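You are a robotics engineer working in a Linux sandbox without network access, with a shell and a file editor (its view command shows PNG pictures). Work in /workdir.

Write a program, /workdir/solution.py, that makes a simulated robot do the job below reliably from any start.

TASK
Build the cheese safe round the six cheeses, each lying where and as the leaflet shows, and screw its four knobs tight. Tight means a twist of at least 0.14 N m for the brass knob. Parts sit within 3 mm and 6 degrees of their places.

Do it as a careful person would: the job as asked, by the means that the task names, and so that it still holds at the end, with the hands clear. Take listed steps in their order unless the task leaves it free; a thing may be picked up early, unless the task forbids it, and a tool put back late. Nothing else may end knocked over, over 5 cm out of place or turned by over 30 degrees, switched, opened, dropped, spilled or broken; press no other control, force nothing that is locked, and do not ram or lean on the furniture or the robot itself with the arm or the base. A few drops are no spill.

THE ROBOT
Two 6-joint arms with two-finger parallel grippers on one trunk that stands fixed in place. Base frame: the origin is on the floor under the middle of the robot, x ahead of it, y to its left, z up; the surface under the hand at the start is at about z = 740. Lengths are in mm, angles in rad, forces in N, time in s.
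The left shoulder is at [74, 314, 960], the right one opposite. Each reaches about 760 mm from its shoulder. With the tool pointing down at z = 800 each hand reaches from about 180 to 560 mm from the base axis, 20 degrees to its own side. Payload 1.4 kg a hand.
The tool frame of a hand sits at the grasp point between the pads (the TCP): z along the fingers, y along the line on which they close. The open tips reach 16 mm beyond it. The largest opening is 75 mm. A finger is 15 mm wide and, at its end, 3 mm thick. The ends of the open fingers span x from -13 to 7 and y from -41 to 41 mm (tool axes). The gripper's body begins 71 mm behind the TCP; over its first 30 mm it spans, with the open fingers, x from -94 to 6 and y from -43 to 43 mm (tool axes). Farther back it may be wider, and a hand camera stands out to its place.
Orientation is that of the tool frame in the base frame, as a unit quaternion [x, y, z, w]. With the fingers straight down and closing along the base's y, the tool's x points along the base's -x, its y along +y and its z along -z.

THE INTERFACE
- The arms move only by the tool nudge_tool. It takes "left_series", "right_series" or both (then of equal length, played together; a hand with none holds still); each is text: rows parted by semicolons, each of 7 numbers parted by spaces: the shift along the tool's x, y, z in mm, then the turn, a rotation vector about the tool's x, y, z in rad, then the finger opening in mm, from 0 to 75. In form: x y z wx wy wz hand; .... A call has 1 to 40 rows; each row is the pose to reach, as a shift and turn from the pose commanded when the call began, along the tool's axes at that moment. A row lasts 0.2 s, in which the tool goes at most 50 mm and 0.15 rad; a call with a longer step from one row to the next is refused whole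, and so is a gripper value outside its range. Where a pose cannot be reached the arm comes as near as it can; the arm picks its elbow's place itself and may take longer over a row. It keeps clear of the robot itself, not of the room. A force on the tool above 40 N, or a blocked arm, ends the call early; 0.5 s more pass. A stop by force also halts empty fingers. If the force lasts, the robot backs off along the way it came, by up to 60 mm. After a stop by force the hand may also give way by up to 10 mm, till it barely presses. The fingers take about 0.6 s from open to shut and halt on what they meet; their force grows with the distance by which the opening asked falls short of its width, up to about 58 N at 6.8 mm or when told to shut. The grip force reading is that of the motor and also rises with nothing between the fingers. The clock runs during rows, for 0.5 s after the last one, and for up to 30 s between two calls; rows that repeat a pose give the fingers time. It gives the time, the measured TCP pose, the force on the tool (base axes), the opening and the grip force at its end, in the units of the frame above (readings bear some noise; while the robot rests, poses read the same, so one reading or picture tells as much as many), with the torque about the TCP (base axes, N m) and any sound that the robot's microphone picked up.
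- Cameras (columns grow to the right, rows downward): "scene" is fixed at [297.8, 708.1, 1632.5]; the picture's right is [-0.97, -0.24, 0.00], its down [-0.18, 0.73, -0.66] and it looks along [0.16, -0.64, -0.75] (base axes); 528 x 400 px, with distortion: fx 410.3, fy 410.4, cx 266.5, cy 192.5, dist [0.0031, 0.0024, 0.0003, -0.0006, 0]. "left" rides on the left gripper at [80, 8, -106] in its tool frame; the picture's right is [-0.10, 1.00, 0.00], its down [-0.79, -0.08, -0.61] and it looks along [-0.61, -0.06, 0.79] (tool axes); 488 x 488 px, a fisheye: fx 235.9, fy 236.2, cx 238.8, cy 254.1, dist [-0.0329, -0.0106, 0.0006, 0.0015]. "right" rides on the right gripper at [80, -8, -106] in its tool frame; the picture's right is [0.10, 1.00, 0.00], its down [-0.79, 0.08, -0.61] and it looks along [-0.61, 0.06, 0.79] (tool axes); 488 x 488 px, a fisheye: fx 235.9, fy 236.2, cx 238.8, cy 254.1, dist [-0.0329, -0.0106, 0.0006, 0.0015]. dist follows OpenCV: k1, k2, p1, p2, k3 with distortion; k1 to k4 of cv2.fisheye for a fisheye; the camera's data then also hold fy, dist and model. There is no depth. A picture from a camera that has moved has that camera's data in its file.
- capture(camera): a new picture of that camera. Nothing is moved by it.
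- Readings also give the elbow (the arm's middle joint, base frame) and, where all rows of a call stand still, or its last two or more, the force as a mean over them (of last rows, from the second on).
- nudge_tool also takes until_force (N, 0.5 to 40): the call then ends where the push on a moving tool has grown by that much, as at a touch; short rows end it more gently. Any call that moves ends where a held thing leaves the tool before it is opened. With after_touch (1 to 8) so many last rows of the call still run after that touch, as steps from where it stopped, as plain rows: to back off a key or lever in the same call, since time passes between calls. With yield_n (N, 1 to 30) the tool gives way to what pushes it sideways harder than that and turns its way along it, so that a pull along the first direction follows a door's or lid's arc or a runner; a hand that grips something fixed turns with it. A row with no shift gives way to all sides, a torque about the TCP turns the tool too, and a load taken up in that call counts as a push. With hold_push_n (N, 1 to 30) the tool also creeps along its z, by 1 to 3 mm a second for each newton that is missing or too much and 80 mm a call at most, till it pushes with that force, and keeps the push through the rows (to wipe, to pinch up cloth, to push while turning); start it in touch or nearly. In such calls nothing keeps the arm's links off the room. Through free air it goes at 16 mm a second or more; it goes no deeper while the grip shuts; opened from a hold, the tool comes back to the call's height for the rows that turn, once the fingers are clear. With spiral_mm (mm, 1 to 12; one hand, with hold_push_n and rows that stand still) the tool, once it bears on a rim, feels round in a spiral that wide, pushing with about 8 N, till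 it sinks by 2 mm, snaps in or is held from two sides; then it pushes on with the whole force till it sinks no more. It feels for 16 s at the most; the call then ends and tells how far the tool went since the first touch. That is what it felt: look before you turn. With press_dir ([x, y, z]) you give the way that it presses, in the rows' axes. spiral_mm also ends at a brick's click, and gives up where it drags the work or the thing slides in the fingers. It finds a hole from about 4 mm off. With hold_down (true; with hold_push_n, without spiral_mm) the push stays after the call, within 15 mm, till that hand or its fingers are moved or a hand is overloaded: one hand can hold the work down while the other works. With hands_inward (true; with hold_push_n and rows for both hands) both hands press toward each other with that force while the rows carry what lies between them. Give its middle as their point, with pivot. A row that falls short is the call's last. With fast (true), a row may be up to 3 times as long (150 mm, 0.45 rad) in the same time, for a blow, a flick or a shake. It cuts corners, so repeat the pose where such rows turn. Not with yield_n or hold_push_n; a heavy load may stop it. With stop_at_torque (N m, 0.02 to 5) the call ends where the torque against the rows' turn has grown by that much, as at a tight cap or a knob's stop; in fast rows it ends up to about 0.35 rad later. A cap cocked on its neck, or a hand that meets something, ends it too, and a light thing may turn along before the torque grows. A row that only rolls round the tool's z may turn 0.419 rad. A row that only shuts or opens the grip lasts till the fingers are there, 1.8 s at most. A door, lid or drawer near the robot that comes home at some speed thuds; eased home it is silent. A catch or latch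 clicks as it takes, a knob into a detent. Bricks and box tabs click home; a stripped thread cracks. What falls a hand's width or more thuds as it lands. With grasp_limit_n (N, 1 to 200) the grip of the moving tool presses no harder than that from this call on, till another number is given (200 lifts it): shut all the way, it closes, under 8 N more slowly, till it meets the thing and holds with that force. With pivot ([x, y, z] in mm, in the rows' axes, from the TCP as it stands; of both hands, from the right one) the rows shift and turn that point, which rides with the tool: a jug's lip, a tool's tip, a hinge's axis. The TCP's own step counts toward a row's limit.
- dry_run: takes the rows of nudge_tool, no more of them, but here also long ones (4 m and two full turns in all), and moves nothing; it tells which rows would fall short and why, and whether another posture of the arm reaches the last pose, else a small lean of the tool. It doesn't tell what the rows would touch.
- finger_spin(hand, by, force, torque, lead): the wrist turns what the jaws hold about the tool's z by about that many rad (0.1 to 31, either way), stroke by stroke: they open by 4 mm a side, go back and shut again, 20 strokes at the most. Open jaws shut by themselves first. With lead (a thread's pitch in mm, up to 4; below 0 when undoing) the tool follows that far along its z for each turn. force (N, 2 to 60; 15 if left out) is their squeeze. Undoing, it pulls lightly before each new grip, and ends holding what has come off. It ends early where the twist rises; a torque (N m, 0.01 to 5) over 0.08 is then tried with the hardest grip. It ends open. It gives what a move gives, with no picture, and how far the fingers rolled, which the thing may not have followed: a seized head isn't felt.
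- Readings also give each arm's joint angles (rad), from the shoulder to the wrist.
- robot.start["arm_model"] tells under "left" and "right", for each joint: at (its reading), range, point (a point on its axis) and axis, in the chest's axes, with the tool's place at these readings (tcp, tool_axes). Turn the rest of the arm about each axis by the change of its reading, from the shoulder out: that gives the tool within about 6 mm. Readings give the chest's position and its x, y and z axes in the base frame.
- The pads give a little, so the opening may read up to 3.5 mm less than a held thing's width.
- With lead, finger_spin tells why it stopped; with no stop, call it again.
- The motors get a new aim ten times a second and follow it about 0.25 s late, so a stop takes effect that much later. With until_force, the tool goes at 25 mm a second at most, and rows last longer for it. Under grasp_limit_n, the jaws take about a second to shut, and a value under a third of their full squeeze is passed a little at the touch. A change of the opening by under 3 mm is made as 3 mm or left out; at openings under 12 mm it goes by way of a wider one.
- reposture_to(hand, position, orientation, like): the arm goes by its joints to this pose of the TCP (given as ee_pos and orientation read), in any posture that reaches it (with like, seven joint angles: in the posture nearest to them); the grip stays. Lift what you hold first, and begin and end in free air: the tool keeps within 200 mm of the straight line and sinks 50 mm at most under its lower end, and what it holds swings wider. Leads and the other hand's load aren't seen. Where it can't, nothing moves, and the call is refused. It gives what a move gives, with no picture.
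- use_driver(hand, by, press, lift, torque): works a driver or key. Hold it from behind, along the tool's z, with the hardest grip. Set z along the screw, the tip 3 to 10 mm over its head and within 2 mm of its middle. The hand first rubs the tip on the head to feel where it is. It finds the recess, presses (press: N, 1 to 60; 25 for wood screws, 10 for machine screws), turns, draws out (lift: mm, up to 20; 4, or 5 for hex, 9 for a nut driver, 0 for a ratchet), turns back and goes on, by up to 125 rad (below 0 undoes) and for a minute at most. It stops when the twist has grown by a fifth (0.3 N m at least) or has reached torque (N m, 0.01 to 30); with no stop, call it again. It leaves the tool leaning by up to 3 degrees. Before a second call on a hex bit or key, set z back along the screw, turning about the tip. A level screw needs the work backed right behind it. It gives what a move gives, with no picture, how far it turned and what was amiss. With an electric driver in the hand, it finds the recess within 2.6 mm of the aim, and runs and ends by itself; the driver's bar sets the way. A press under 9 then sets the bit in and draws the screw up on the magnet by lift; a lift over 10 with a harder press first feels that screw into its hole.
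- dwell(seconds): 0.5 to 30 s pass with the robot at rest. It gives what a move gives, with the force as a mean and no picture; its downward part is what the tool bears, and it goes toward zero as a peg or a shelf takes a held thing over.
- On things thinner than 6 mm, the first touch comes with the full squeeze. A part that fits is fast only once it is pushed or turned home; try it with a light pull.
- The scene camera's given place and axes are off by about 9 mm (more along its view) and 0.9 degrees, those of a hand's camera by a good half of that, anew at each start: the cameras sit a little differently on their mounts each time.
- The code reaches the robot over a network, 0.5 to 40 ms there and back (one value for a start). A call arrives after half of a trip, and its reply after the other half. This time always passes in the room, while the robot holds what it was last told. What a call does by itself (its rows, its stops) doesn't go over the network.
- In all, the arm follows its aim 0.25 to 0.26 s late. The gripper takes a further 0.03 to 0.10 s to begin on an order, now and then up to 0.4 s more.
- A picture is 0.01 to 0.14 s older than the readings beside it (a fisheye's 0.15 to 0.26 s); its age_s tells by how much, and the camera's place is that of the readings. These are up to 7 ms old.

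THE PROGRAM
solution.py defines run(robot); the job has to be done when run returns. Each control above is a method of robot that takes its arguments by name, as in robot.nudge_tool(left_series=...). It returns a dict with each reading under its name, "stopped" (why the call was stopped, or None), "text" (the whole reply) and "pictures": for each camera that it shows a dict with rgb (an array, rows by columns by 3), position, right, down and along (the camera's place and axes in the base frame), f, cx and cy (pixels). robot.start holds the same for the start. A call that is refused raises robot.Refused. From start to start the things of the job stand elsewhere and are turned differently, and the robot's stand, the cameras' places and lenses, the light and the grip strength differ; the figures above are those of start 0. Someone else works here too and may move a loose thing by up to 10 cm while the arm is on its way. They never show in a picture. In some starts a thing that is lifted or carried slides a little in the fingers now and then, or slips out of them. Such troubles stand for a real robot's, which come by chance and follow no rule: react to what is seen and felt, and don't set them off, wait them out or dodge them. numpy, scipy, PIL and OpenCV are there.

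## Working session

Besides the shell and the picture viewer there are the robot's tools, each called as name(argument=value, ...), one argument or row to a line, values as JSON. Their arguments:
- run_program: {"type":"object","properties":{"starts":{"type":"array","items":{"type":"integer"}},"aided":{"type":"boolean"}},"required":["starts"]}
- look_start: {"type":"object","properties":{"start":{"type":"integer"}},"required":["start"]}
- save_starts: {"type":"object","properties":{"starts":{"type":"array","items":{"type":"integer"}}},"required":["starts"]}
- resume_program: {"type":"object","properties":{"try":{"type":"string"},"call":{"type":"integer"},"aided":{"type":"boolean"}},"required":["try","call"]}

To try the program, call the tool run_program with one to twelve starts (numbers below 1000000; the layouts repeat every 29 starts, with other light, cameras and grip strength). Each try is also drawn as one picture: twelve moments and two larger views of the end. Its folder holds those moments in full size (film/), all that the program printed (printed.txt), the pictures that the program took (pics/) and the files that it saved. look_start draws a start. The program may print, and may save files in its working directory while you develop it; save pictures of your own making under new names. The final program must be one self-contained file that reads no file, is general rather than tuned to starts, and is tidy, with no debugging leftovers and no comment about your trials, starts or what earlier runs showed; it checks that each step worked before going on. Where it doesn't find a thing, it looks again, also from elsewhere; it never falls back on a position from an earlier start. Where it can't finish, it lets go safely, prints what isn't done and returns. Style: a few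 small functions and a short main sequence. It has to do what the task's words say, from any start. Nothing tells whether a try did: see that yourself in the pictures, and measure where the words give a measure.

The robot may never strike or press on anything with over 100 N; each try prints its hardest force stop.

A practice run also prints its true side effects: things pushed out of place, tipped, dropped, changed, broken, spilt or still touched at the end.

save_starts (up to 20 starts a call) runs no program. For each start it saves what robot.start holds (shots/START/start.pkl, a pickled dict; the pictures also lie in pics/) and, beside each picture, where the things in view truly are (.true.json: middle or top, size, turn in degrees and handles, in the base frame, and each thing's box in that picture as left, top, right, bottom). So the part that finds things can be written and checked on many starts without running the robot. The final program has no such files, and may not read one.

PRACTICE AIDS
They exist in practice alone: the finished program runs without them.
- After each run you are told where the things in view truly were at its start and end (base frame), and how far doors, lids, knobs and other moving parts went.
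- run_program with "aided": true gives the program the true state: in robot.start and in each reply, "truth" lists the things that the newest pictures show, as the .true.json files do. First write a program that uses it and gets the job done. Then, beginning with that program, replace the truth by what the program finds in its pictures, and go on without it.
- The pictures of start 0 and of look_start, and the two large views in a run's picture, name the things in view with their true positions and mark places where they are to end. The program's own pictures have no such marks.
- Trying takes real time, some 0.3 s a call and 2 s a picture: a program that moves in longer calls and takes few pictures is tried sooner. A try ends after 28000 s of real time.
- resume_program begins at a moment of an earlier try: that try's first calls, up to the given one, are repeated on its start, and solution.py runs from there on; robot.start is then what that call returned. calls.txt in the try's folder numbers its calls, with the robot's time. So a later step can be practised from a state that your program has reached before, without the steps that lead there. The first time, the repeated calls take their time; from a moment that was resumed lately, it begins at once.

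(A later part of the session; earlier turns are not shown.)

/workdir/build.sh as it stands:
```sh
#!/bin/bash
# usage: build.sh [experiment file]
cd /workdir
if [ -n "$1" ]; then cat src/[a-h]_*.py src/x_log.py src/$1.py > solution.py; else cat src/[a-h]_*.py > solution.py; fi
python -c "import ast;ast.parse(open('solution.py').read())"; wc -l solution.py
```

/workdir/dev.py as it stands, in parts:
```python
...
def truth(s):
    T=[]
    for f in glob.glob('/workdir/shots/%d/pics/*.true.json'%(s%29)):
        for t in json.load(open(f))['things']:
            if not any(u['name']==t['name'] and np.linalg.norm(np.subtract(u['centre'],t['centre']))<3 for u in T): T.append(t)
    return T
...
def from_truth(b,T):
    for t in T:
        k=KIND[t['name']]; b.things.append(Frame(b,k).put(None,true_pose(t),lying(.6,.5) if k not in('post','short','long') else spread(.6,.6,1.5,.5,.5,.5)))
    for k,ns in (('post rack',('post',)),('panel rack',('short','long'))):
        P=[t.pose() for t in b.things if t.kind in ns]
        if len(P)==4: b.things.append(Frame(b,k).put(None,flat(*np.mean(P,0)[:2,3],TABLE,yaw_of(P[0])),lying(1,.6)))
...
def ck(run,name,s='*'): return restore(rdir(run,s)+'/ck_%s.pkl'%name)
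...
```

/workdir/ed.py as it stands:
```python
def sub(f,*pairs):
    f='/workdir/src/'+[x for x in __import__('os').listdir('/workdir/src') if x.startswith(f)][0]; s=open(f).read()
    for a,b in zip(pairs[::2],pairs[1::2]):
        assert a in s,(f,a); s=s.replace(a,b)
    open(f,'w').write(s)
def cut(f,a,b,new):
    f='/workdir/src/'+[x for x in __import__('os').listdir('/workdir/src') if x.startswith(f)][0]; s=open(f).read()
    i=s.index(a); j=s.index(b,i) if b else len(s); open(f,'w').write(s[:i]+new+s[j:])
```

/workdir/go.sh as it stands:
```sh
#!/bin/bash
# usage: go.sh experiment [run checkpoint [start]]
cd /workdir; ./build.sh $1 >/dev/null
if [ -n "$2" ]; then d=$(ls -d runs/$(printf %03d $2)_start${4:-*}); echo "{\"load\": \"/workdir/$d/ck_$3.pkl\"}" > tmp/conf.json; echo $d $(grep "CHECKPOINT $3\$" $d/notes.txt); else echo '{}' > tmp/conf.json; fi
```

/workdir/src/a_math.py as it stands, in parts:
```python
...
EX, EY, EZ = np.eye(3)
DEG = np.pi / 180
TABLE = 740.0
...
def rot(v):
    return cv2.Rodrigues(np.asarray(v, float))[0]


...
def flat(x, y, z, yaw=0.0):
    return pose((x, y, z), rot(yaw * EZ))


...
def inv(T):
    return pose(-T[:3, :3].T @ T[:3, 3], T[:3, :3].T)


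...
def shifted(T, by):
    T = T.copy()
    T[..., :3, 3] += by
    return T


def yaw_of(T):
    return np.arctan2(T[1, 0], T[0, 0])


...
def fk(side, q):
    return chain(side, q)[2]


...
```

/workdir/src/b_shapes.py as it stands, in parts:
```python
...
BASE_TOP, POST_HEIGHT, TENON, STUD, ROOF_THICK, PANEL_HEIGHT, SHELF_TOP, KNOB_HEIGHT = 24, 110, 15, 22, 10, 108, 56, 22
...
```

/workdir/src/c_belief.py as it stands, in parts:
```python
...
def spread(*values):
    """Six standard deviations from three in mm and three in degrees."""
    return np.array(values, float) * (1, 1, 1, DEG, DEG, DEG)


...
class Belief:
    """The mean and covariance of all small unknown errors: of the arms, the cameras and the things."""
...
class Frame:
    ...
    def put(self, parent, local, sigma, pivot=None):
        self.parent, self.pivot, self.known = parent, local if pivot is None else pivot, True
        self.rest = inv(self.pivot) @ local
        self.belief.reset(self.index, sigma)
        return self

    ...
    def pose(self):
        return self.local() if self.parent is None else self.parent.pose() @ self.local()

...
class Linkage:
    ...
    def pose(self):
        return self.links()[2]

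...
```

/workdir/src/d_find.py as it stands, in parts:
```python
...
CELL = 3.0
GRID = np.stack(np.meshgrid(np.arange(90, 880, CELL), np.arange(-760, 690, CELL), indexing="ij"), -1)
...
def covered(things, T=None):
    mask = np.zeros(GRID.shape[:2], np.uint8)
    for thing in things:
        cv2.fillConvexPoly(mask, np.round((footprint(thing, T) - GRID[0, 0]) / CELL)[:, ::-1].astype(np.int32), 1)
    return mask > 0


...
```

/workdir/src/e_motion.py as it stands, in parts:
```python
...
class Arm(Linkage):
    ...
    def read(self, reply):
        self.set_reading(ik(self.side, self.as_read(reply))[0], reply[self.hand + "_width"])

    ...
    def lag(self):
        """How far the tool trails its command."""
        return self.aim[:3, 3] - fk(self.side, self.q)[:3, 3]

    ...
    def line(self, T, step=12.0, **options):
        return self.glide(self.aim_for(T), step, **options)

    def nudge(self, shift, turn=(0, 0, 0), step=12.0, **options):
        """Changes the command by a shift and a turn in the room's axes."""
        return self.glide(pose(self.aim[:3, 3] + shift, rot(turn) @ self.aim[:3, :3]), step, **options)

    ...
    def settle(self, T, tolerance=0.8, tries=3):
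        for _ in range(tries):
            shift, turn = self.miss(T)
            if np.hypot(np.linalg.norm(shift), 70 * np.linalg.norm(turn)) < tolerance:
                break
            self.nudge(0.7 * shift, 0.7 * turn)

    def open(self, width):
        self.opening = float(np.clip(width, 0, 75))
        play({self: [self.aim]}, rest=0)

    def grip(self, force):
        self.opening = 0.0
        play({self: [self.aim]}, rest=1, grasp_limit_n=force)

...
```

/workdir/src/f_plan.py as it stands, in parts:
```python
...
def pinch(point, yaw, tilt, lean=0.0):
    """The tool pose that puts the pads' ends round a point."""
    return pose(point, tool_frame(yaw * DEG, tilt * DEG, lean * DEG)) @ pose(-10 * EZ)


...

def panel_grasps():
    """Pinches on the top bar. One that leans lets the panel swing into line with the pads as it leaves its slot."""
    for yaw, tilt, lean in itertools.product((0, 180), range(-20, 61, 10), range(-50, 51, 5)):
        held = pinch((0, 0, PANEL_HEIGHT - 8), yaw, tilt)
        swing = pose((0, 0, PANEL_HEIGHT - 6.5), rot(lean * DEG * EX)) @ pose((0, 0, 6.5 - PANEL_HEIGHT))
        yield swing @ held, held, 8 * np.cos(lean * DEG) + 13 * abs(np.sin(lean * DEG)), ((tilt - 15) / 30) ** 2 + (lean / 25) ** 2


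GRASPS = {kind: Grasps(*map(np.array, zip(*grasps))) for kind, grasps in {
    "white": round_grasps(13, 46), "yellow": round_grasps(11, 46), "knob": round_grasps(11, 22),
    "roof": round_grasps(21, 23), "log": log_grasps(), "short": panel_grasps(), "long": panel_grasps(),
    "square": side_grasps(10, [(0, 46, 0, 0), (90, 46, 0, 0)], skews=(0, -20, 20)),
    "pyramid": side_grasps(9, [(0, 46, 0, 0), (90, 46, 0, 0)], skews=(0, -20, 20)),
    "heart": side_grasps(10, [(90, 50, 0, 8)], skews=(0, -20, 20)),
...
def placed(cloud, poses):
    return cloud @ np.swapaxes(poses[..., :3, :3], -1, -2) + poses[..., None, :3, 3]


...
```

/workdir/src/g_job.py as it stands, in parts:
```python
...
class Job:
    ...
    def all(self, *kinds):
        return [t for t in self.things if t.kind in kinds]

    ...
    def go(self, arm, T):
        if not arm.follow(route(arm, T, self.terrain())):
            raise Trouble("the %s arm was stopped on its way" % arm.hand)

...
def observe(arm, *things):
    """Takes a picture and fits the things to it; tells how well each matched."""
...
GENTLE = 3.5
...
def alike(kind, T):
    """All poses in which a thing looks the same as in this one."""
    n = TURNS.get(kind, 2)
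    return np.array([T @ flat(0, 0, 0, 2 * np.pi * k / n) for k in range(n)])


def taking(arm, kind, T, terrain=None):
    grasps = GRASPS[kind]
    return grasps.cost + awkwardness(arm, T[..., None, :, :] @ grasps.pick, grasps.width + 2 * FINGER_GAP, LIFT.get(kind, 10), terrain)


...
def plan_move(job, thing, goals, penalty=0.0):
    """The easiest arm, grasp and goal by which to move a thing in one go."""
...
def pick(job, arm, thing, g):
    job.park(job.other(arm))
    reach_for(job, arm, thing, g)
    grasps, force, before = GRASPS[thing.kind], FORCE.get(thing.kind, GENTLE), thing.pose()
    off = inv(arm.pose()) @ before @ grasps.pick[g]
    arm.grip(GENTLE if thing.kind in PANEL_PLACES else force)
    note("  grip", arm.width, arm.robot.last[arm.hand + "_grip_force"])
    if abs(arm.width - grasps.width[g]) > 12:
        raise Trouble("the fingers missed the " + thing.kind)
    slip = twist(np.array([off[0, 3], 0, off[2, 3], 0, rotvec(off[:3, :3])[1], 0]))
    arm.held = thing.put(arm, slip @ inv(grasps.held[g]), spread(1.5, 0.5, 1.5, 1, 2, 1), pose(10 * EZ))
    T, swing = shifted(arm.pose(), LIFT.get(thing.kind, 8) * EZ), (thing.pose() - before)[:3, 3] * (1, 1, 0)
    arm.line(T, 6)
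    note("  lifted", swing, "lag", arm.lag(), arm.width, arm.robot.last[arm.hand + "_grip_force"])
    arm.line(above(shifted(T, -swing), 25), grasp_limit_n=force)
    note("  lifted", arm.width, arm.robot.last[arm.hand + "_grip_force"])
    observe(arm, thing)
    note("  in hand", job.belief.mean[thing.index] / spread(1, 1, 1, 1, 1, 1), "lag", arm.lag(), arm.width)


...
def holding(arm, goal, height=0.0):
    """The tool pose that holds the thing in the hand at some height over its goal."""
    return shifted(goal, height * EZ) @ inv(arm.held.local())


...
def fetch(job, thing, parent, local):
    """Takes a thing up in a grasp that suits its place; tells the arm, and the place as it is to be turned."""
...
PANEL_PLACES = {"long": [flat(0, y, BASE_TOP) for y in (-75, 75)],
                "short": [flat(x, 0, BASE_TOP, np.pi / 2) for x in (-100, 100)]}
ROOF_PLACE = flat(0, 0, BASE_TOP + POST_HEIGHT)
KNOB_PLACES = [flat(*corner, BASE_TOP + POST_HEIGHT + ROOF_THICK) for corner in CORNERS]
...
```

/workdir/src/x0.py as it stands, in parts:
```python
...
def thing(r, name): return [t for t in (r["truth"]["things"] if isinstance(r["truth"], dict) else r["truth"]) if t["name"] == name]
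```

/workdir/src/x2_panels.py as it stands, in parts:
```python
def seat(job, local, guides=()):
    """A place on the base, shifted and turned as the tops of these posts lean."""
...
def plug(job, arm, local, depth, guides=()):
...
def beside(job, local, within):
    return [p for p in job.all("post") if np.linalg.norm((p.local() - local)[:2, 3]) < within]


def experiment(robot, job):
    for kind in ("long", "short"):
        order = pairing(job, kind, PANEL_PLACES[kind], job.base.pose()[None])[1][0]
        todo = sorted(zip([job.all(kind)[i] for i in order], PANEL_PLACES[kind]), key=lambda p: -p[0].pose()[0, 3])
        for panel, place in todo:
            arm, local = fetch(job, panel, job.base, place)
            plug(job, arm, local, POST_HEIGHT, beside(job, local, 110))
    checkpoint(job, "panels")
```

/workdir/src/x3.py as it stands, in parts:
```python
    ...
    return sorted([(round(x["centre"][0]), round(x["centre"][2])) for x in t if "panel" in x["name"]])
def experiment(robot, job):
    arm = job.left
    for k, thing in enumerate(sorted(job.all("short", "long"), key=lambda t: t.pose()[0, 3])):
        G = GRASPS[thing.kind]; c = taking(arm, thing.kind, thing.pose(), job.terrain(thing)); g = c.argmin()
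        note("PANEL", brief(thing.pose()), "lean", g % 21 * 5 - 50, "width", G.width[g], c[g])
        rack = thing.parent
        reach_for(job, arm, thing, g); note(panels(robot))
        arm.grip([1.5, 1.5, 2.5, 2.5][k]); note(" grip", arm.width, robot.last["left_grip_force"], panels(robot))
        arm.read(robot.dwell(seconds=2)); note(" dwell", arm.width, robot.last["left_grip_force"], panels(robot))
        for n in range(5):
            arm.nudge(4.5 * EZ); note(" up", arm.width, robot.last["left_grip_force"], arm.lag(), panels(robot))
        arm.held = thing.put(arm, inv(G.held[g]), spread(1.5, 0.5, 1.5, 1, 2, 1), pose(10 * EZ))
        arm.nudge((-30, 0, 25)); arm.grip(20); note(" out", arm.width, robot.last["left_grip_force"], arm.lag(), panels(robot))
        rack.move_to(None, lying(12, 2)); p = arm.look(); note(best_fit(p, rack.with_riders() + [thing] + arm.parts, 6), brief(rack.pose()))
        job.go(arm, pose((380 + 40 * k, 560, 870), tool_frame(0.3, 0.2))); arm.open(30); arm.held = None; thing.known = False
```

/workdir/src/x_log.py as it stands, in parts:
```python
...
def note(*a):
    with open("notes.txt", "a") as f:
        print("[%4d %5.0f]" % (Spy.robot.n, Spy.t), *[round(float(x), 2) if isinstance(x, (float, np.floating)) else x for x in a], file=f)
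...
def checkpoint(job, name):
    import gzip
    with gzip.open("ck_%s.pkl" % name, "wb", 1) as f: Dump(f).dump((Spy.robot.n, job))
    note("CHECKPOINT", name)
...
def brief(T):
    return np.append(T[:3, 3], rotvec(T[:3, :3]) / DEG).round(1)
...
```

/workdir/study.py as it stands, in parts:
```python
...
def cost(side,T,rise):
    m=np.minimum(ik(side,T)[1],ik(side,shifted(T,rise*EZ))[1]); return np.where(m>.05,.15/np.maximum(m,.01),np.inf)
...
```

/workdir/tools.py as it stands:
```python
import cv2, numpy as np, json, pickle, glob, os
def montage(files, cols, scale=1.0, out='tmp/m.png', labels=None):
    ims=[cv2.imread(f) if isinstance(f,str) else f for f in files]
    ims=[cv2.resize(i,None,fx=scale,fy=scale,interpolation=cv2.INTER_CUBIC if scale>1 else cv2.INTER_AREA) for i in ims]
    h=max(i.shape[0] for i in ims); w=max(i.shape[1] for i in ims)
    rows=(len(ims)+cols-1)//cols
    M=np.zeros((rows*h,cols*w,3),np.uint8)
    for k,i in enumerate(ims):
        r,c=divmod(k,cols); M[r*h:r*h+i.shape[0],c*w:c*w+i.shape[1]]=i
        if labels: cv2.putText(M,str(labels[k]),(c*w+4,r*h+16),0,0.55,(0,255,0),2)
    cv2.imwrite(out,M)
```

resume_program(
  try="024_start18",
  call=27,
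  aided=true,
)

```text
start 18: the program ran to its end; ended at 143 s after 76 calls; force stops 0; side effects: none; picture: runs/027_start18/film.png
truly, at the start (base frame, mm): marble base middle [567.0, -95.0, 752.0], turned 167.0 degrees; grooved post middle [434.0, 371.0, 820.0], turned 120.0 degrees; grooved post middle [459.0, 328.0, 820.0], turned 120.0 degrees; grooved post middle [485.0, 285.0, 820.0], turned 120.0 degrees; grooved post middle [510.0, 241.0, 820.0], turned 120.0 degrees; short gauze panel middle [621.0, 233.0, 800.0], turned -92.0 degrees; short gauze panel middle [659.0, 232.0, 800.0], turned -92.0 degrees; long gauze panel middle [697.0, 230.0, 800.0], turned -92.0 degrees; long gauze panel middle [735.0, 229.0, 800.0], turned -92.0 degrees; slatted shelf middle [371.0, -440.0, 768.0], turned -83.0 degrees; wooden roof middle [578.0, -333.0, 758.0], turned 177.0 degrees; round white cheese middle [390.0, -102.0, 757.0], turned -95.0 degrees; pyramid cheese middle [556.0, 64.0, 759.0], turned 4.0 degrees; round yellow cheese middle [381.0, -307.0, 753.0], turned 8.0 degrees; heart cheese middle [408.0, 62.0, 752.0], turned -1.0 degrees; log cheese middle [372.0, 143.0, 754.0], turned -87.0 degrees
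truly, at the end (base frame, mm): marble base middle [567.0, -95.0, 752.0], turned 167.0 degrees; grooved post middle [434.0, 371.0, 820.0], turned 120.0 degrees; grooved post middle [459.0, 328.0, 820.0], turned 120.0 degrees; grooved post middle [485.0, 285.0, 820.0], turned 120.0 degrees; grooved post middle [510.0, 241.0, 820.0], turned 120.0 degrees; short gauze panel middle [377.0, 553.0, 794.0], turned 17.0 degrees; short gauze panel middle [417.0, 550.0, 794.0], turned 16.0 degrees; long gauze panel middle [702.0, 230.0, 800.0], turned -92.0 degrees; long gauze panel middle [736.0, 229.0, 800.0], turned -92.0 degrees; slatted shelf middle [371.0, -440.0, 768.0], turned -83.0 degrees; wooden roof middle [578.0, -333.0, 758.0], turned 177.0 degrees; round white cheese middle [390.0, -102.0, 757.0], turned -95.0 degrees; pyramid cheese middle [556.0, 64.0, 759.0], turned 4.0 degrees; round yellow cheese middle [381.0, -307.0, 753.0], turned 8.0 degrees; heart cheese middle [408.0, 62.0, 752.0], turned -1.0 degrees; log cheese middle [372.0, 143.0, 754.0], turned -87.0 degrees

  File "solution.py", line 1505, in experiment
    reach_for(job, arm, thing, g); note(panels(robot))
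    ~~~~~~~~~^^^^^^^^^^^^^^^^^^^^
  File "solution.py", line 1228, in reach_for
    job.go(arm, above(thing.pose() @ grasps.pick[g], back))
    ~~~~~~^^^^^^^^^^^^^^^^^^^^^^^^^^^^^^^^^^^^^^^^^^^^^^^^^
  File "solution.py", line 1102, in go
    if not arm.follow(route(arm, T, self.terrain())):
                      ~~~~~^^^^^^^^^^^^^^^^^^^^^^^^
  File "solution.py", line 1059, in route
    raise Trouble("no free path for the %s arm" % arm.hand)
<run_path>.Trouble: no free path for the left arm
```

```bash
cd /workdir && export OMP_NUM_THREADS=1; head -62 runs/027_start18/notes.txt | grep -v "see\|moved" | cut -c1-170
```

```text
[  27     0] PANEL [614.5 235.  743.6   0.5  -0.9 -91.6] lean 15 width 11.09 1.63
[  33    64]   at grasp [-0.4  1.1 -1.1 -0.1  0.1  0. ] lag [-0.34 -0.02 -0.44]
[  34    64] [(621, 800), (659, 800), (697, 800), (735, 800)]
[  36    65]  grip 11.5 2.3 [(621, 800), (659, 800), (697, 800), (735, 800)]
[  38    68]  dwell 11.5 2.4 [(621, 800), (659, 800), (697, 800), (735, 800)]
[  40    69]  up 11.2 1.1 [ 1.96 -0.72  1.56] [(620, 802), (659, 800), (697, 800), (735, 800)]
[  42    70]  up 11.2 1.2 [ 2.06 -0.82  2.76] [(620, 805), (659, 800), (697, 800), (735, 800)]
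[  44    71]  up 11.2 1.0 [ 1.96 -0.92  1.56] [(621, 810), (659, 800), (697, 800), (735, 800)]
[  46    73]  up 7.3 7.6 [ 0.26 -0.12 -0.44] [(635, 816), (659, 800), (697, 800), (735, 800)]
[  48    74]  up 7.7 6.5 [ 0.06 -1.02 -1.14] [(635, 820), (659, 800), (697, 800), (735, 800)]
[  51    77]  out 7.3 18.4 [ 0.36 -0.72  1.56] [(604, 842), (659, 800), (697, 800), (735, 800)]
[  52    77] 0.8 [674.5 228.8 740.1  -0.1   0.4 -91.8]
[  54    84] PANEL [655.3 229.7 743.6  -0.5   0.7 -91.8] lean 25 width 12.74 2.48
[  57    91]   at grasp [ 0.3 -0.4 -0.3  0.1 -0.1  0.1] lag [ 0.24 -0.23 -0.11]
[  58    91] [(377, 794), (660, 800), (697, 800), (735, 800)]
[  60    92]  grip 14.3 3.5 [(377, 794), (660, 800), (697, 800), (735, 800)]
[  62    95]  dwell 14.3 3.4 [(377, 794), (660, 800), (697, 800), (735, 800)]
[  64    96]  up 14.0 1.6 [3.74 0.47 2.19] [(377, 794), (660, 801), (697, 800), (735, 800)]
[  66    97]  up 14.0 1.8 [3.54 0.07 3.39] [(377, 794), (660, 803), (697, 800), (735, 800)]
[  68    99]  up 14.0 1.7 [3.04 0.07 3.89] [(377, 794), (660, 807), (697, 800), (735, 800)]
[  70   100]  up 14.0 1.0 [1.84 0.57 1.49] [(377, 794), (662, 814), (697, 800), (735, 800)]
[  72   101]  up 7.7 23.9 [3.94 0.47 3.29] [(377, 794), (675, 813), (702, 800), (736, 800)]
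[  75   104]  out 7.3 22.2 [ 2.34 -0.43  1.99] [(377, 794), (650, 841), (702, 800), (736, 800)]
[  76   104] 0.74 [673.8 230.1 740.2  -0.2   0.6 -91.8]
[  78   111] PANEL [694.4 229.7 747.    0.7  -0.3 -91.3] lean 35 width 14.01 3.14
[  82   122]   at grasp [ 0.   0.5 -0.5 -0.2 -0.2  0.1] lag [ 0.49 -0.66 -1.29]
[  83   122] [(377, 794), (417, 794), (702, 800), (736, 800)]
[  85   124]  grip 15.0 4.1 [(377, 794), (417, 794), (700, 800), (736, 800)]
[  87   126]  dwell 15.0 4.6 [(377, 794), (417, 794), (700, 800), (736, 800)]
[  89   128]  up 14.7 2.3 [ 2.79 -1.16  2.01] [(377, 794), (417, 794), (700, 800), (736, 800)]
[  90   128] !! stopped in row 3 (left hand): the held thing left the tool; the commanded pose is now the measured one []
[  91   128]  up 10.8 4.9 [0. 0. 0.] [(377, 794), (417, 794), (701, 800), (736, 800)]
[  93   130]  up 10.8 2.9 [ 1.9 -0.   3.9] [(377, 794), (417, 794), (700, 800), (736, 800)]
[  94   131] !! stopped in row 3 (left hand): the held thing left the tool; the commanded pose is now the measured one []
[  95   131]  up 0.0 26.6 [0. 0. 0.] [(377, 794), (417, 794), (702, 800), (736, 800)]
[  97   132]  up 0.0 26.5 [0.  0.9 1.1] [(377, 794), (417, 794), (702, 800), (736, 800)]
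[ 100   135]  out 0.0 26.4 [ 1.3 -1.5  1.9] [(377, 794), (417, 794), (702, 800), (736, 800)]
[ 101   135] 0.62 [673.4 231.2 740.2  -0.3   0.7 -91.9]
[ 103   143] PANEL [730.4 229.9 746.2  -0.3   0.4 -91.7] lean 45 width 14.85 4.19
[ 103   143] Traceback (most recent call last):
  File "solution.py", line 1490, in run
    experiment(robot, job)
    ~~~~~~~~~~^^^^^^^^^^^^
  File "solution.py", line 1505, in experiment
    reach_for(job, arm, thing, g); note(panels(robot))
    ~~~~~~~~~^^^^^^^^^^^^^^^^^^^^
  File "solution.py", line 1228, in reach_for
    job.go(arm, above(thing.pose() @ grasps.pick[g], back))
    ~~~~~~^^^^^^^^^^^^^^^^^^^^^^^^^^^^^^^^^^^^^^^^^^^^^^^^^
  File "solution.py", line 1102, in go
    if not arm.follow(route(arm, T, self.terrain())):
                      ~~~~~^^^^^^^^^^^^^^^^^^^^^^^^
  File "solution.py", line 1059, in route
    raise Trouble("no free path for the %s arm" % arm.hand)
<run_path>.Trouble: no free path for the left arm
```

```bash
cd /workdir && export OMP_NUM_THREADS=1; cat > z.py <<'EOF'
from dev import *
job=ck(22,'posts'); arm=job.left
lean=np.tile(np.arange(-50,51,5),18); tilt=np.tile(np.repeat(np.arange(-20,61,10),21),2)
for s in range(29):
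    b=Belief(); TT=truth(s); from_truth(b,TT)
    rack=[t for t in b.things if t.kind=='panel rack']
    if not rack: print(s,'-'); continue
    rack=rack[0]; R=rack.pose()
    P=sorted([t for t in b.things if t.kind in('short','long')],key=lambda t:t.pose()[0,3])
    others=[t for t in b.things if t.kind in('post rack',)]
    room=cv2.distanceTransform(np.uint8(~covered(others)),cv2.DIST_L2,3)*CELL
    S=np.array([flat(R[0,3]+r*np.cos(a),R[1,3]+r*np.sin(a),TABLE,yaw_of(R)+t*DEG) for r in (0,20,38) for a in np.arange(12)*np.pi/6 for t in range(-24,25,8)])
    outline=rack.shape.cloud[rack.shape.cloud[:,2]<1]
    least=room[tuple(np.moveaxis(np.int32((placed(outline,S)[...,:2]-GRID[0,0])/CELL+.5).clip(0,[262,482]),-1,0))].min(-1)
    S=np.concatenate([R[None],S[least>8]])
    L=[]
    for p in P:
        c=taking(arm,p.kind,S@inv(R)@p.pose()); L.append(np.where(np.isfinite(c)&(tilt<=40),abs(lean),99).min(1))
    L=np.array(L); k=(L[1:]**2).sum(0).argmin()
    print('%2d'%s,L[:,0],'->',L[1:,k],brief(inv(R)@S[k])[[0,1,5]])
EOF
python z.py
```

```text
 0 [ 5 10 20 30] -> [ 0 10 20] [ 0. 20. 24.]
 1 [10 15 25 35] -> [ 0  0 10] [  2.  -37.9  24. ]
 2 [0 0 0 0] -> [0 0 0] [0. 0. 0.]
 3 [15 20 30 40] -> [ 5 10 20] [ 10.5 -36.5  24. ]
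 4 [0 0 0 0] -> [0 0 0] [0. 0. 0.]
 5 [ 0  5 15 20] -> [0 0 0] [-16.7 -34.2 -24. ]
 6 [10 15 25 35] -> [ 0  5 15] [-28.2 -25.4 -24. ]
 7 [10 20 30 40] -> [ 0  5 15] [-27.8 -25.9  24. ]
 8 [0 0 0 5] -> [0 0 0] [  0.   0. -24.]
 9 [10 20 25 35] -> [ 0  5 15] [-17.3 -33.9  24. ]
10 [ 0  0  5 15] -> [0 0 0] [ 0.  0. 24.]
11 [0 0 0 5] -> [0 0 0] [  0.   0. -16.]
12 [ 0  0 10 20] -> [0 0 0] [-17.7  -9.4  24. ]
13 [ 0  0  0 10] -> [0 0 0] [ 0.  0. 16.]
14 [0 0 0 0] -> [0 0 0] [0. 0. 0.]
15 [ 0  0  0 10] -> [0 0 0] [0. 0. 8.]
16 [0 0 0 0] -> [0 0 0] [0. 0. 0.]
17 [ 0  0  0 10] -> [0 0 0] [  0.   0. -24.]
18 [15 20 30 40] -> [ 0 10 20] [-17.8 -33.6  24. ]
19 [0 0 0 5] -> [0 0 0] [0. 0. 8.]
20 [ 0 10 20 30] -> [0 0 0] [-16.1 -34.4  24. ]
21 [10 20 30 40] -> [ 0 10 20] [-18.4 -33.2 -24. ]
22 [ 0  0  5 10] -> [0 0 0] [ 0.  0. 16.]
23 [ 5 15 20 30] -> [ 0  0 10] [-21.2 -31.5  24. ]
24 [ 0  5 15 20] -> [0 0 5] [-19.2  -5.5  24. ]
25 [ 0  0 10 15] -> [0 0 0] [-16.4 -11.5 -24. ]
26 [ 0  0  0 10] -> [0 0 0] [  0.   0. -24.]
27 [ 0  0  5 15] -> [0 0 0] [ 0.  0. 24.]
28 [ 5 15 20 30] -> [ 0  0 10] [-21.2 -31.5 -24. ]
```

```bash
cd /workdir && export OMP_NUM_THREADS=1; python - <<'EOF'
from ed import *
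cut('f_','def panel_grasps','GRASPS = ','''def panel_grasps(depth=18):
    """Pinches on the top bar. One that leans lets the panel swing into line with the pads as it leaves its slot."""
    for yaw, tilt, lean in itertools.product((0, 180), range(-20, 51, 10), np.arange(-30, 31, 5) * DEG):
        held, width = pinch((0, 0, PANEL_HEIGHT + 6 - depth), yaw, tilt), 8 / np.cos(lean) + depth * abs(np.tan(lean))
        edge = np.array([0, 4 * np.sign(lean), PANEL_HEIGHT])
        swing = pose(edge, rot(lean * EX)) @ pose(-edge - np.sign(lean) * (width - 8) / 2 * EY)
        yield swing @ held, held, width, ((tilt - 15) / 30) ** 2 + (lean / 0.25) ** 2


''')
sub('g_','arm.grip(GENTLE if thing.kind in PANEL_PLACES else force)','arm.grip(1.5 if thing.kind in PANEL_PLACES else force)')
s=open('src/x2_panels.py').read()
s=s.replace('for kind in ("long", "short"):','for kind in ("short", "long"):').replace('key=lambda p: -p[0].pose()[0, 3])','key=lambda p: p[0].pose()[0, 3])')
s=s.replace('''    checkpoint(job, "panels")''','''    checkpoint(job, "panels")
    arm, local = fetch(job, job.roof, job.base, ROOF_PLACE)
    checkpoint(job, "roofheld")
    plug(job, arm, local, STUD, job.all("post"))
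    checkpoint(job, "roof")''')
open('src/x2.py','w').write(s)
EOF
./go.sh x2 22 posts
```

```text
runs/022_start11 [ 313 506] CHECKPOINT posts
```

resume_program(
  try="022_start11",
  call=313,
  aided=true,
)

```text
start 11: the program ran to its end; ended at 719 s after 149 calls; force stops 0; side effects: none; picture: runs/028_start11/film.png
truly, at the start (base frame, mm): marble base middle [551.0, -46.0, 752.0], turned -90.0 degrees; grooved post middle [347.0, 387.0, 820.0], turned 102.0 degrees; grooved post middle [357.0, 338.0, 820.0], turned 102.0 degrees; grooved post middle [367.0, 289.0, 820.0], turned 102.0 degrees; grooved post middle [377.0, 240.0, 820.0], turned 102.0 degrees; short gauze panel middle [460.0, 313.0, 800.0], turned -88.0 degrees; short gauze panel middle [498.0, 314.0, 800.0], turned -88.0 degrees; long gauze panel middle [536.0, 315.0, 800.0], turned -88.0 degrees; long gauze panel middle [574.0, 316.0, 800.0], turned -88.0 degrees; slatted shelf middle [322.0, -365.0, 768.0], turned -85.0 degrees; wooden roof middle [540.0, -310.0, 758.0], turned 1.0 degrees; round white cheese middle [688.0, 140.0, 757.0], turned 98.0 degrees; pyramid cheese middle [388.0, 168.0, 759.0], turned -173.0 degrees; round yellow cheese middle [379.0, 52.0, 753.0], turned 154.0 degrees; heart cheese middle [389.0, -173.0, 752.0], turned 18.0 degrees; log cheese middle [261.0, 405.0, 754.0], turned -153.0 degrees
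truly, at the end (base frame, mm): marble base middle [364.0, 18.0, 752.0], turned -90.0 degrees; grooved post middle [288.0, 118.0, 822.0], turned -90.0 degrees; grooved post middle [289.0, -82.0, 823.0], turned 0.0 degrees; grooved post middle [439.0, 119.0, 823.0], turned -180.0 degrees; grooved post middle [440.0, -81.0, 822.0], turned 88.0 degrees; short gauze panel middle [362.0, 118.0, 818.0], turned 0.0 degrees; short gauze panel middle [364.0, -81.0, 818.0], turned 0.0 degrees; long gauze panel middle [289.0, 18.0, 818.0], turned -89.0 degrees; long gauze panel middle [439.0, 19.0, 818.0], turned -90.0 degrees; slatted shelf middle [322.0, -365.0, 768.0], turned -85.0 degrees; wooden roof middle [364.0, 17.0, 893.0], turned 91.0 degrees; round white cheese middle [688.0, 140.0, 757.0], turned 98.0 degrees; round yellow cheese middle [508.0, 500.0, 753.0], turned -117.0 degrees; heart cheese middle [408.0, -527.0, 752.0], turned 60.0 degrees; log cheese middle [261.0, 405.0, 754.0], turned -153.0 degrees; square cheese middle [300.0, 580.0, 752.0], turned 29.0 degrees
```

```bash
cd /workdir && export OMP_NUM_THREADS=1; cat runs/028_start11/notes.txt | grep -v "moved\|at grasp\| \.\. " | sed 's/finger.*//' | cut -c1-150 | head -110
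```

```text
[ 313     0] FETCH short 1.73 left 58 [361.3 117.9 764.6   0.2   0.1   0.1]
[ 315   509]   see left short 0.85/64 
[ 318   514]   grip 7.2 39.7
[ 319   516]   lifted [ 0.81  0.01 -0.  ] lag [0.63 0.01 1.12] 7.2 39.4
[ 320   518]   lifted 7.2 39.0
[ 321   518]   see left short 0.74/107 
[ 321   518]   in hand [ 0.15  0.16 -3.21 -0.42  0.85  0.52] lag [ 0.13  0.5  -0.02] 7.2
[ 323   524]   see left short 0.69/106 base 0.89/238 post 0.86/47 post 0.72/151 
[ 323   524]   over [ -0.2   0.3 128.2  -0.4  -0.2   0.2]
[ 326   526]   see left short 0.74/107 base 0.89/238 post 0.89/43 post 0.69/150 
[ 326   526]   over [ -0.2   0.9 113.5  -0.1   0.    0.1] [ 99.6 -76.2  23.2  -0.3   0.4  90.5] [ 99.6  74.8  23.4   0.5   0.4 179.6]
[ 329   530]   try 0 0 [ -0.7  -0.6 112.6  -0.1   0.1  -0.1]
[ 330   532]    -> [ -0.7   0.6 102.9  -0.   -0.   -0.4] [ 1.01 -0.51 -0.2 ]
[ 331   532]   see left short 0.75/105 base 0.88/237 post 0.86/47 post 0.67/149 
[ 331   532]    -> [  0.2  -0.2 102.6  -0.4  -0.3  -0.2]
[ 339   543]   see left short 0.66/49 base 0.85/200 post 0.75/54 post 0.69/132 
[ 339   543]    home [-1.6  0.4 -0.   0.2  0.2 -0.1]
[ 343   547]   see left short 0.74/51 base 0.85/218 post 0.67/99 post 0.70/136 
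[ 343   547]   left at [-2.1  1.8  1.   0.5  0.4 -0.2]
[ 343   547] FETCH short 2.35 left 71 [361.6 -82.  764.    0.1   0.1   0.1]
[ 345   553]   see left short 0.81/72 
[ 349   559]   grip 7.2 38.4
[ 350   561]   lifted [ 0.95 -0.44  0.  ] lag [0.47 0.07 1.42] 7.2 39.7
[ 351   562]   lifted 7.2 38.4
[ 352   562]   see left short 0.73/109 
[ 352   562]   in hand [-1.28 -0.12  0.59  0.09  0.18  0.24] lag [-1.09 -0.05  0.41] 7.2
[ 354   570]   see left short 0.77/95 base 0.90/138 post 0.86/49 post 0.58/144 
[ 354   570]   over [ -1.8   1.1 127.9   0.3   0.4   0.4]
[ 359   575]   see left short 0.78/105 base 0.90/133 post 0.81/57 post 0.54/142 
[ 359   575]   over [  0.3  -1.2 114.5  -0.2  -0.1   0.1] [-100.6  -76.4   23.6   -0.5   -0.    -1.3] [-100.5   74.8   23.7   -0.3    0.2  -91.2]
[ 360   577]   try 0 0 [ -0.3   0.4 112.3   0.1   0.1   0.1]
[ 361   579]    -> [ -0.4   1.1 103.3  -0.    0.    0.1] [ 0.39 -0.55  0.65]
[ 362   579]   see left short 0.78/99 base 0.89/136 post 0.77/49 post 0.52/137 
[ 362   579]    -> [ -0.1   1.  103.5  -0.1   0.    0.2]
[ 370   590]   see left short 0.66/37 base 0.88/153 post 0.73/49 post 0.63/127 
[ 370   590]    home [-0.  -0.1 -0.6 -0.1 -0.2 -0.2]
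[ 374   594]   see left short 0.76/56 base 0.83/179 post 0.68/87 post 0.62/128 
[ 374   594]   left at [-0.2  0.5 -0.2  0.   0.  -0.1]
[ 374   594] FETCH long 1.91 left 59 [286.6  17.9 764.4   0.    0.2 -89.9]
[ 376   601]   see left long 0.73/88 
[ 379   606]   grip 9.0 3.5
[ 380   608]   lifted [7.88 0.11 0.  ] lag [ 0.87 -0.1   0.68] 7.2 33.6
[ 381   610]   lifted 7.2 33.8
[ 382   610]   see left long 0.76/87 
[ 382   610]   in hand [ 0.69  0.3   4.57 -0.16  0.91  0.48] lag [0.96 0.05 1.75] 7.2
[ 384   615]   see left long 0.66/108 base 0.87/146 post 0.66/45 post 0.75/69 
[ 384   615]   over [ -0.    2.3 127.2   0.4  -0.2   0.4]
[ 387   617]   see left long 0.65/131 base 0.88/141 post 0.62/54 post 0.75/70 
[ 387   617]   over [  1.4  -1.4 114.6  -0.6  -0.5  -0.2] [-100.2   75.2   23.2   -0.1    0.2  -90.5] [  99.8   75.    23.3   -0.3   -0.4 -179.9]
[ 389   620]   try 0 0 [  0.   -0.5 112.2  -0.1   0.   -0.1]
[ 390   622]    -> [ -1.   -0.8 103.7  -0.2   0.1   0.2] [ 0.54 -0.65 -0.25]
[ 391   622]   see left long 0.79/104 base 0.89/143 post 0.68/47 post 0.63/81 
[ 391   622]    -> [  1.7  -0.7 102.7  -0.3  -0.8   0. ]
[ 399   633]   see left long 0.53/100 base 0.85/163 post 0.52/44 post 0.72/64 
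[ 399   633]    home [ 1.3 -0.6 -1.5 -0.2 -0.6  0.3]
[ 403   637]   see left long 0.79/79 base 0.89/177 post 0.61/97 post 0.72/66 
[ 403   637]   left at [ 3.7 -1.2 -2.2 -0.3 -0.3  0.4]
[ 403   637] FETCH long 2.36 left 73 [436.6  18.1 764.2   0.    0.2 -89.9]
[ 405   642]   see left long 0.73/104 
[ 408   647]   grip 7.8 29.9
[ 409   648]   lifted [ 7.95 -1.36 -0.  ] lag [ 0.75 -1.14  2.68] 7.5 28.3
[ 410   650]   lifted 7.5 28.1
[ 411   650]   see left long 0.62/105 
[ 411   650]   in hand [-1.48 -0.14 -0.66  0.55  0.38  0.21] lag [1.05 0.23 2.51] 7.5
[ 413   654]   see left long 0.74/115 base 0.81/122 post 0.84/32 post 0.76/61 
[ 413   654]   over [ -1.9   0.1 128.4   0.5   0.2   0.7]
[ 418   658]   see left long 0.68/114 base 0.73/122 post 0.81/35 post 0.58/61 
[ 418   658]   over [  0.6  -0.8 112.8   0.2  -0.3  -0.8] [-100.8  -75.2   24.2   -0.2   -0.    -1.6] [ 99.8 -75.6  23.1   0.2  -0.2  90. ]
[ 421   662]   try 0 0 [  0.2   0.7 112.9   0.1  -0.2  -0. ]
[ 422   664]    -> [ -0.   -0.8 102.7  -0.3   0.   -0. ] [ 1.12 -0.22  0.81]
[ 423   664]   see left long 0.69/115 base 0.77/121 post 0.82/35 post 0.58/57 
[ 423   664]    -> [  1.1   0.2 103.3  -0.1  -0.4   0.1]
[ 431   676]   see left long 0.64/67 base 0.80/87 post 0.55/49 post 0.56/68 
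[ 431   676]    home [ 1.3  0.3 -0.7  0.2 -0.6 -0.2]
[ 435   680]   see left long 0.69/91 base 0.82/100 post 0.68/93 post 0.51/94 
[ 435   680]   left at [ 0.8  0.3 -1.2  0.4 -1.6 -0. ]
[ 435   680] CHECKPOINT panels
[ 435   680] FETCH roof 1.24 right 193 [361.7  17.6 874.3   0.2  -0.   90.1]
[ 438   689]   see right roof 0.84/222 
[ 441   694]   grip 23.2 41.0
[ 442   695]   lifted [-0.48 -0.56 -0.  ] lag [2.62 0.5  4.18] 23.2 41.1
[ 443   697]   lifted 23.2 41.0
[ 444   697]   see right roof 0.75/185 
[ 444   697]   in hand [-0.54 -0.05  0.42  0.01  0.05  0.02] lag [3.16 0.27 4.38] 23.2
[ 444   697] CHECKPOINT roofheld
[ 446   702]   see right roof 0.60/185 
[ 446   702]   over [-4.5  2.8 39.3  0.6  0.8 -0.1]
[ 450   706]   see right roof 0.63/185 
[ 450   706]   over [-0.2  0.4 25.   0.1  0.2  0. ] [-101.   -74.9   24.2   -0.2    0.    -2. ] [ 99.9 -75.2  23.4   0.2  -0.1  89.9] [-100.1   75.4  
[ 451   707]   try 0 0 [-0.1 -0.1 24.4 -0.   0.1 -0.1]
[ 452   709]    -> [ 0.1 -0.4 18.  -0.2  0.  -0.1] [0.96 2.92 0.71]
[ 453   709]   see right roof 0.63/185 
[ 453   709]    -> [-0.1 -0.1 18.  -0.1  0.1 -0.1]
[ 458   715]   see right roof 0.60/177 post 0.60/18 post 0.53/7 post 0.38/16 
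[ 458   715]    home [-1.1 -0.7 -0.4 -0.1  0.1  0.2]
[ 462   719]   see right roof 0.69/201 post 0.53/16 post 0.68/16 post 0.75/12 post 0.60/15 
[ 462   719]   left at [-0.8 -0.4  1.1  0.2  0.   0.5]
[ 462   719] CHECKPOINT roof
[ 462   719] real time 319.08 cpu 6.42
```

```bash
cd /workdir && export OMP_NUM_THREADS=1; cp src/x2.py src/x2_panels.py; python - <<'EOF'
from ed import *
sub('f_','np.arange(-30, 31, 5) * DEG):','np.array([0, 10, -10, 15, -15, 20, -20, 25, -25]) * DEG):')
s=open('src/x2.py').read()
s=s[:s.index('def experiment')]+'''def experiment(robot, job):
    G = GRASPS["knob"]; G.cost[:] = 30 * np.arccos(-G.held[:, 2, 2].clip(-1, 1))
    place = KNOB_PLACES[3]
    if place[0, 3] < 0 or (job.base.pose() @ place)[0, 3] > 330: place = min(KNOB_PLACES, key=lambda T: np.linalg.norm((job.base.pose() @ T)[:2, 3] - (60, 300)))
    knob = min(job.all("knob"), key=lambda k: plan_move(job, k, alike("knob", job.base.pose() @ place)).cost)
    arm, local = fetch(job, knob, job.base, place)
    post = beside(job, local, 20); goal = lambda: seat(job, local, post); seen = [knob, job.base, job.roof, *post]
    job.go(arm, holding(arm, goal(), 30))
    observe(arm, *seen); note("  over", brief(inv(goal()) @ knob.pose()))
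    arm.line(holding(arm, goal(), 16), 8); arm.settle(holding(arm, goal(), 16))
    observe(arm, *seen); note("  over", brief(inv(goal()) @ knob.pose()))
    arm.settle(holding(arm, goal(), 14.5), 0.5)
    while arm.lag()[2] > -2.5:
        arm.nudge(-2 * EZ); note("   ..", brief(inv(goal()) @ knob.pose()), arm.lag(), robot.last[arm.hand + "_wrist_force"])
    observe(arm, *seen); note("  on", brief(inv(goal()) @ knob.pose()))
    checkpoint(job, "knob")
    for n in range(6):
        r = robot.finger_spin(hand=arm.hand, by=12.5, lead=1.0, torque=0.2); arm.read(r); arm.aim = fk(arm.side, arm.q)
        note(r["text"] if n == 0 else r["text"][:400], brief(inv(goal()) @ arm.pose()))
        knob.put(job.base, shifted(local, 6 * EZ), spread(1, 1, 4, 1, 1, 1)); arm.held = None
        observe(arm, *seen); note("  knob", brief(inv(goal()) @ knob.pose()))
        if "tight" in r["text"] or "twist r" in r["text"]: break
'''
open('src/x3.py','w').write(s)
EOF
./go.sh x3 28 roof
```

```text
runs/028_start11 [ 462 719] CHECKPOINT roof
```

resume_program(
  try="028_start11",
  call=462,
  aided=true,
)

```text
start 11: the program ran to its end; ended at 1006 s after 38 calls; force stops 0; side effects: none; picture: runs/029_start11/film.png
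truly, at the start (base frame, mm): marble base middle [551.0, -46.0, 752.0], turned -90.0 degrees; grooved post middle [347.0, 387.0, 820.0], turned 102.0 degrees; grooved post middle [357.0, 338.0, 820.0], turned 102.0 degrees; grooved post middle [367.0, 289.0, 820.0], turned 102.0 degrees; grooved post middle [377.0, 240.0, 820.0], turned 102.0 degrees; short gauze panel middle [460.0, 313.0, 800.0], turned -88.0 degrees; short gauze panel middle [498.0, 314.0, 800.0], turned -88.0 degrees; long gauze panel middle [536.0, 315.0, 800.0], turned -88.0 degrees; long gauze panel middle [574.0, 316.0, 800.0], turned -88.0 degrees; slatted shelf middle [322.0, -365.0, 768.0], turned -85.0 degrees; wooden roof middle [540.0, -310.0, 758.0], turned 1.0 degrees; round white cheese middle [688.0, 140.0, 757.0], turned 98.0 degrees; pyramid cheese middle [388.0, 168.0, 759.0], turned -173.0 degrees; round yellow cheese middle [379.0, 52.0, 753.0], turned 154.0 degrees; heart cheese middle [389.0, -173.0, 752.0], turned 18.0 degrees; log cheese middle [261.0, 405.0, 754.0], turned -153.0 degrees
truly, at the end (base frame, mm): marble base middle [364.0, 18.0, 752.0], turned -90.0 degrees; grooved post middle [289.0, 118.0, 823.0], turned -92.0 degrees; grooved post middle [289.0, -82.0, 823.0], turned 0.0 degrees; grooved post middle [439.0, 119.0, 823.0], turned 180.0 degrees; grooved post middle [440.0, -82.0, 823.0], turned 90.0 degrees; short gauze panel middle [364.0, 118.0, 818.0], turned 1.0 degrees; short gauze panel middle [363.0, -82.0, 818.0], turned 0.0 degrees; long gauze panel middle [289.0, 18.0, 818.0], turned -90.0 degrees; long gauze panel middle [440.0, 18.0, 818.0], turned -90.0 degrees; slatted shelf middle [322.0, -365.0, 768.0], turned -85.0 degrees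; wooden roof middle [363.0, 19.0, 893.0], turned 90.0 degrees; round white cheese middle [688.0, 140.0, 757.0], turned 98.0 degrees; round yellow cheese middle [508.0, 500.0, 753.0], turned -117.0 degrees; heart cheese middle [408.0, -527.0, 752.0], turned 60.0 degrees; log cheese middle [261.0, 405.0, 754.0], turned -153.0 degrees; brass knob middle [289.0, 118.0, 895.0], turned -68.0 degrees
```

```bash
cd /workdir && export OMP_NUM_THREADS=1; cat runs/029_start11/notes.txt | grep -v "moved\|at grasp" | sed 's/finger+.*//' | cut -c1-450 | head -90
```

```text
[ 462     0] FETCH knob 2.08 left 110 [286.4 117.5 884.6   0.1   0.1 -29.9]
[ 465   728]   see left knob 0.72/38 
[ 470   735]   grip 21.2 18.9
[ 471   737]   lifted [ 0.78 -0.3  -0.  ] lag [ 0.56 -0.21  1.32] 21.2 18.9
[ 472   738]   lifted 21.2 18.5
[ 473   738]   see left knob 0.61/34 
[ 473   738]   in hand [-0.6   0.1   0.16  0.04  0.31  0.16] lag [ 0.13 -0.43  0.71] 21.2
[ 475   742]   see left knob 0.53/34 base 0.79/54 roof 0.68/177 post 0.64/43 
[ 475   742]   over [-0.2  0.6 31.  -0.6 -0.1 -0.1]
[ 478   745]   see left knob 0.49/32 base 0.79/52 roof 0.71/163 post 0.60/41 
[ 478   745]   over [-0.3  0.3 17.1 -0.3  0.3 -0.3]
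[ 482   750]    .. [-0.3  0.4 12.6  0.3 -0.1  0.1] [-0.1  -0.69 -0.51] [0.4, -1.2, 0.2]
[ 483   751]    .. [-0.5 -0.7 10.5  0.5 -0.   0.1] [ 0.6   0.21 -0.51] [-0.2, 0.0, -1.1]
[ 484   752]    .. [ 0.1 -0.   9.   0.4  0.   0.1] [-0.2  -0.09 -1.01] [-0.2, -0.2, -0.3]
[ 485   753]    .. [-0.1  0.1  7.4  0.4 -0.   0.1] [-0.1  -0.29 -1.41] [-0.2, -0.1, 0.2]
[ 486   754]    .. [ 0.4 -0.2  5.6  0.4 -0.1  0.1] [-0.4   0.21 -1.61] [0.0, 1.0, 2.3]
[ 487   755]    .. [ 0.3 -0.   5.1  0.4 -0.1  0.2] [-0.4   0.01 -3.11] [0.4, 1.5, 7.8]
[ 488   755]   see left knob 0.50/34 base 0.73/51 roof 0.72/151 post 0.64/47 
[ 488   755]   on [-0.  -0.6  6.2 -0.1  0.2  0.1]
[ 488   755] CHECKPOINT knob
[ 489   797] t: 796.9
left_ee_pos: [293.1, 107.7, 911.4]
left_orientation: [0.823, 0.569, 0.006, -0.012]
left_wrist_force: [0.2, -0.4, 0.5]
left_mean force: [-0.42, -0.14, 0.25]
left_moment: [0.0, 0.02, 0.0]
left_width: 34.2
left_grip_force: 0.3
left_joint angles: [0.829, 0.234, 0.0, 1.843, 1.087, 1.587, -1.103]
left_elbow: [115.0, 239.9, 1217.0]
right_ee_pos: [305.5, -499.2, 1009.8]
right_orientation: [0.261, 0.96, -0.018, 0.1]
right_wrist_force: [1.2, -0.9, 0.5]
right_mean force: [0.77, -0.51, 0.45]
right_moment: [0.01, -0.01, -0.05]
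right_width: 31.3
right_grip_force: 0.0
right_joint angles: [-0.686, 0.159, 0.0, 1.52, 1.265, 1.524, -0.15]
right_elbow: [108.0, -339.1, 1221.0]
chest position: [0.2, -0.1, 959.8]
chest axes: [[1.0, 0.0, 0.0], [0.0, 1.0, 0.0], [0.0, 0.0, 1.0]]
fingers rolled: 12.497
strokes: 5 [  10.6   -0.    27.9 -117.7 -132.1    0.8]
[ 490   797]   see left knob 0.29/33 base 0.67/88 roof 0.57/202 post 0.54/44 
[ 490   797]   knob [-0.9 -1.3  3.7  0.4 -1.  -0. ]
[ 491   850] t: 850.0
left_ee_pos: [293.6, 107.6, 914.5]
left_orientation: [0.786, 0.618, 0.007, -0.01]
left_wrist_force: [-0.1, -0.4, 0.0]
left_mean force: [0.13, -0.47, 0.23]
left_moment: [-0.01, 0.0, -0.02]
left_width: 33.1
left_grip_force: 0.6
left_joint angles: [0.82, 0.248, 0.0, 1.813, 1.101, 1.588, -0.99]
left_elbow: [118.0, 238.0, 1216.1]
right_ee_pos: [305.4, -499.2, 1009.8]
right_orientation: [0.261, [   9.4    0.2   31.5 -109.3 -139.     0.9]
[ 492   850]   see left knob 0.56/38 base 0.72/89 roof 0.54/190 post 0.54/45 
[ 492   850]   knob [1.8 0.5 3.2 0.6 1.5 0.1]
[ 493   914] t: 914.3
left_ee_pos: [285.6, 111.8, 916.7]
left_orientation: [0.748, 0.664, 0.006, -0.002]
left_wrist_force: [-0.2, -0.6, -0.2]
left_mean force: [0.08, -0.57, -0.09]
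left_moment: [0.04, 0.02, 0.03]
left_width: 33.9
left_grip_force: 0.0
left_joint angles: [0.819, 0.215, 0.0, 1.843, 1.089, 1.583, -0.871]
left_elbow: [112.0, 244.2, 1218.0]
right_ee_pos: [305.4, -499.2, 1009.8]
right_orientation: [0. [  -0.3   -0.5   33.9 -101.1 -146.1    0.8]
[ 494   914]   see left knob 0.54/38 base 0.81/90 roof 0.55/180 post 0.55/47 
[ 494   914]   knob [-0.4  0.4  1.9  0.7 -0.4 -0.1]
[ 495   947] !! the twist at the wrist rose to the torque asked for []
[ 495   947] t: 947.2
left_ee_pos: [285.1, 109.9, 915.2]
left_orientation: [0.026, 0.999, 0.028, 0.005]
left_wrist_force: [-0.8, -1.1, 0.3]
left_mean force: [0.91, -0.5, 0.14]
left_moment: [0.0, -0.01, 0.01]
left_width: 53.9
left_grip_force: 0.1
left_joint angles: [0.646, 0.274, 0.0, 1.772, 1.121, 1.621, 0.595]
left_elbow: [132.8, 245.0, 1214.1]
right_ee_pos: [305.4, -499.2, 1009.8]
right_orientation: [0.261,  [  -0.5   -2.2   33.2   37.5 -173.8   -5.4]
[ 496   947]   see left knob 0.72/37 base 0.73/115 roof 0.64/163 post 0.72/64 
[ 496   947]   knob [ 0.1  0.1  1.4 -0.6  1.2 -0. ]
[ 497   988] !! the twist at the wrist rose to the torque asked for []
[ 497   988] t: 988.4
```

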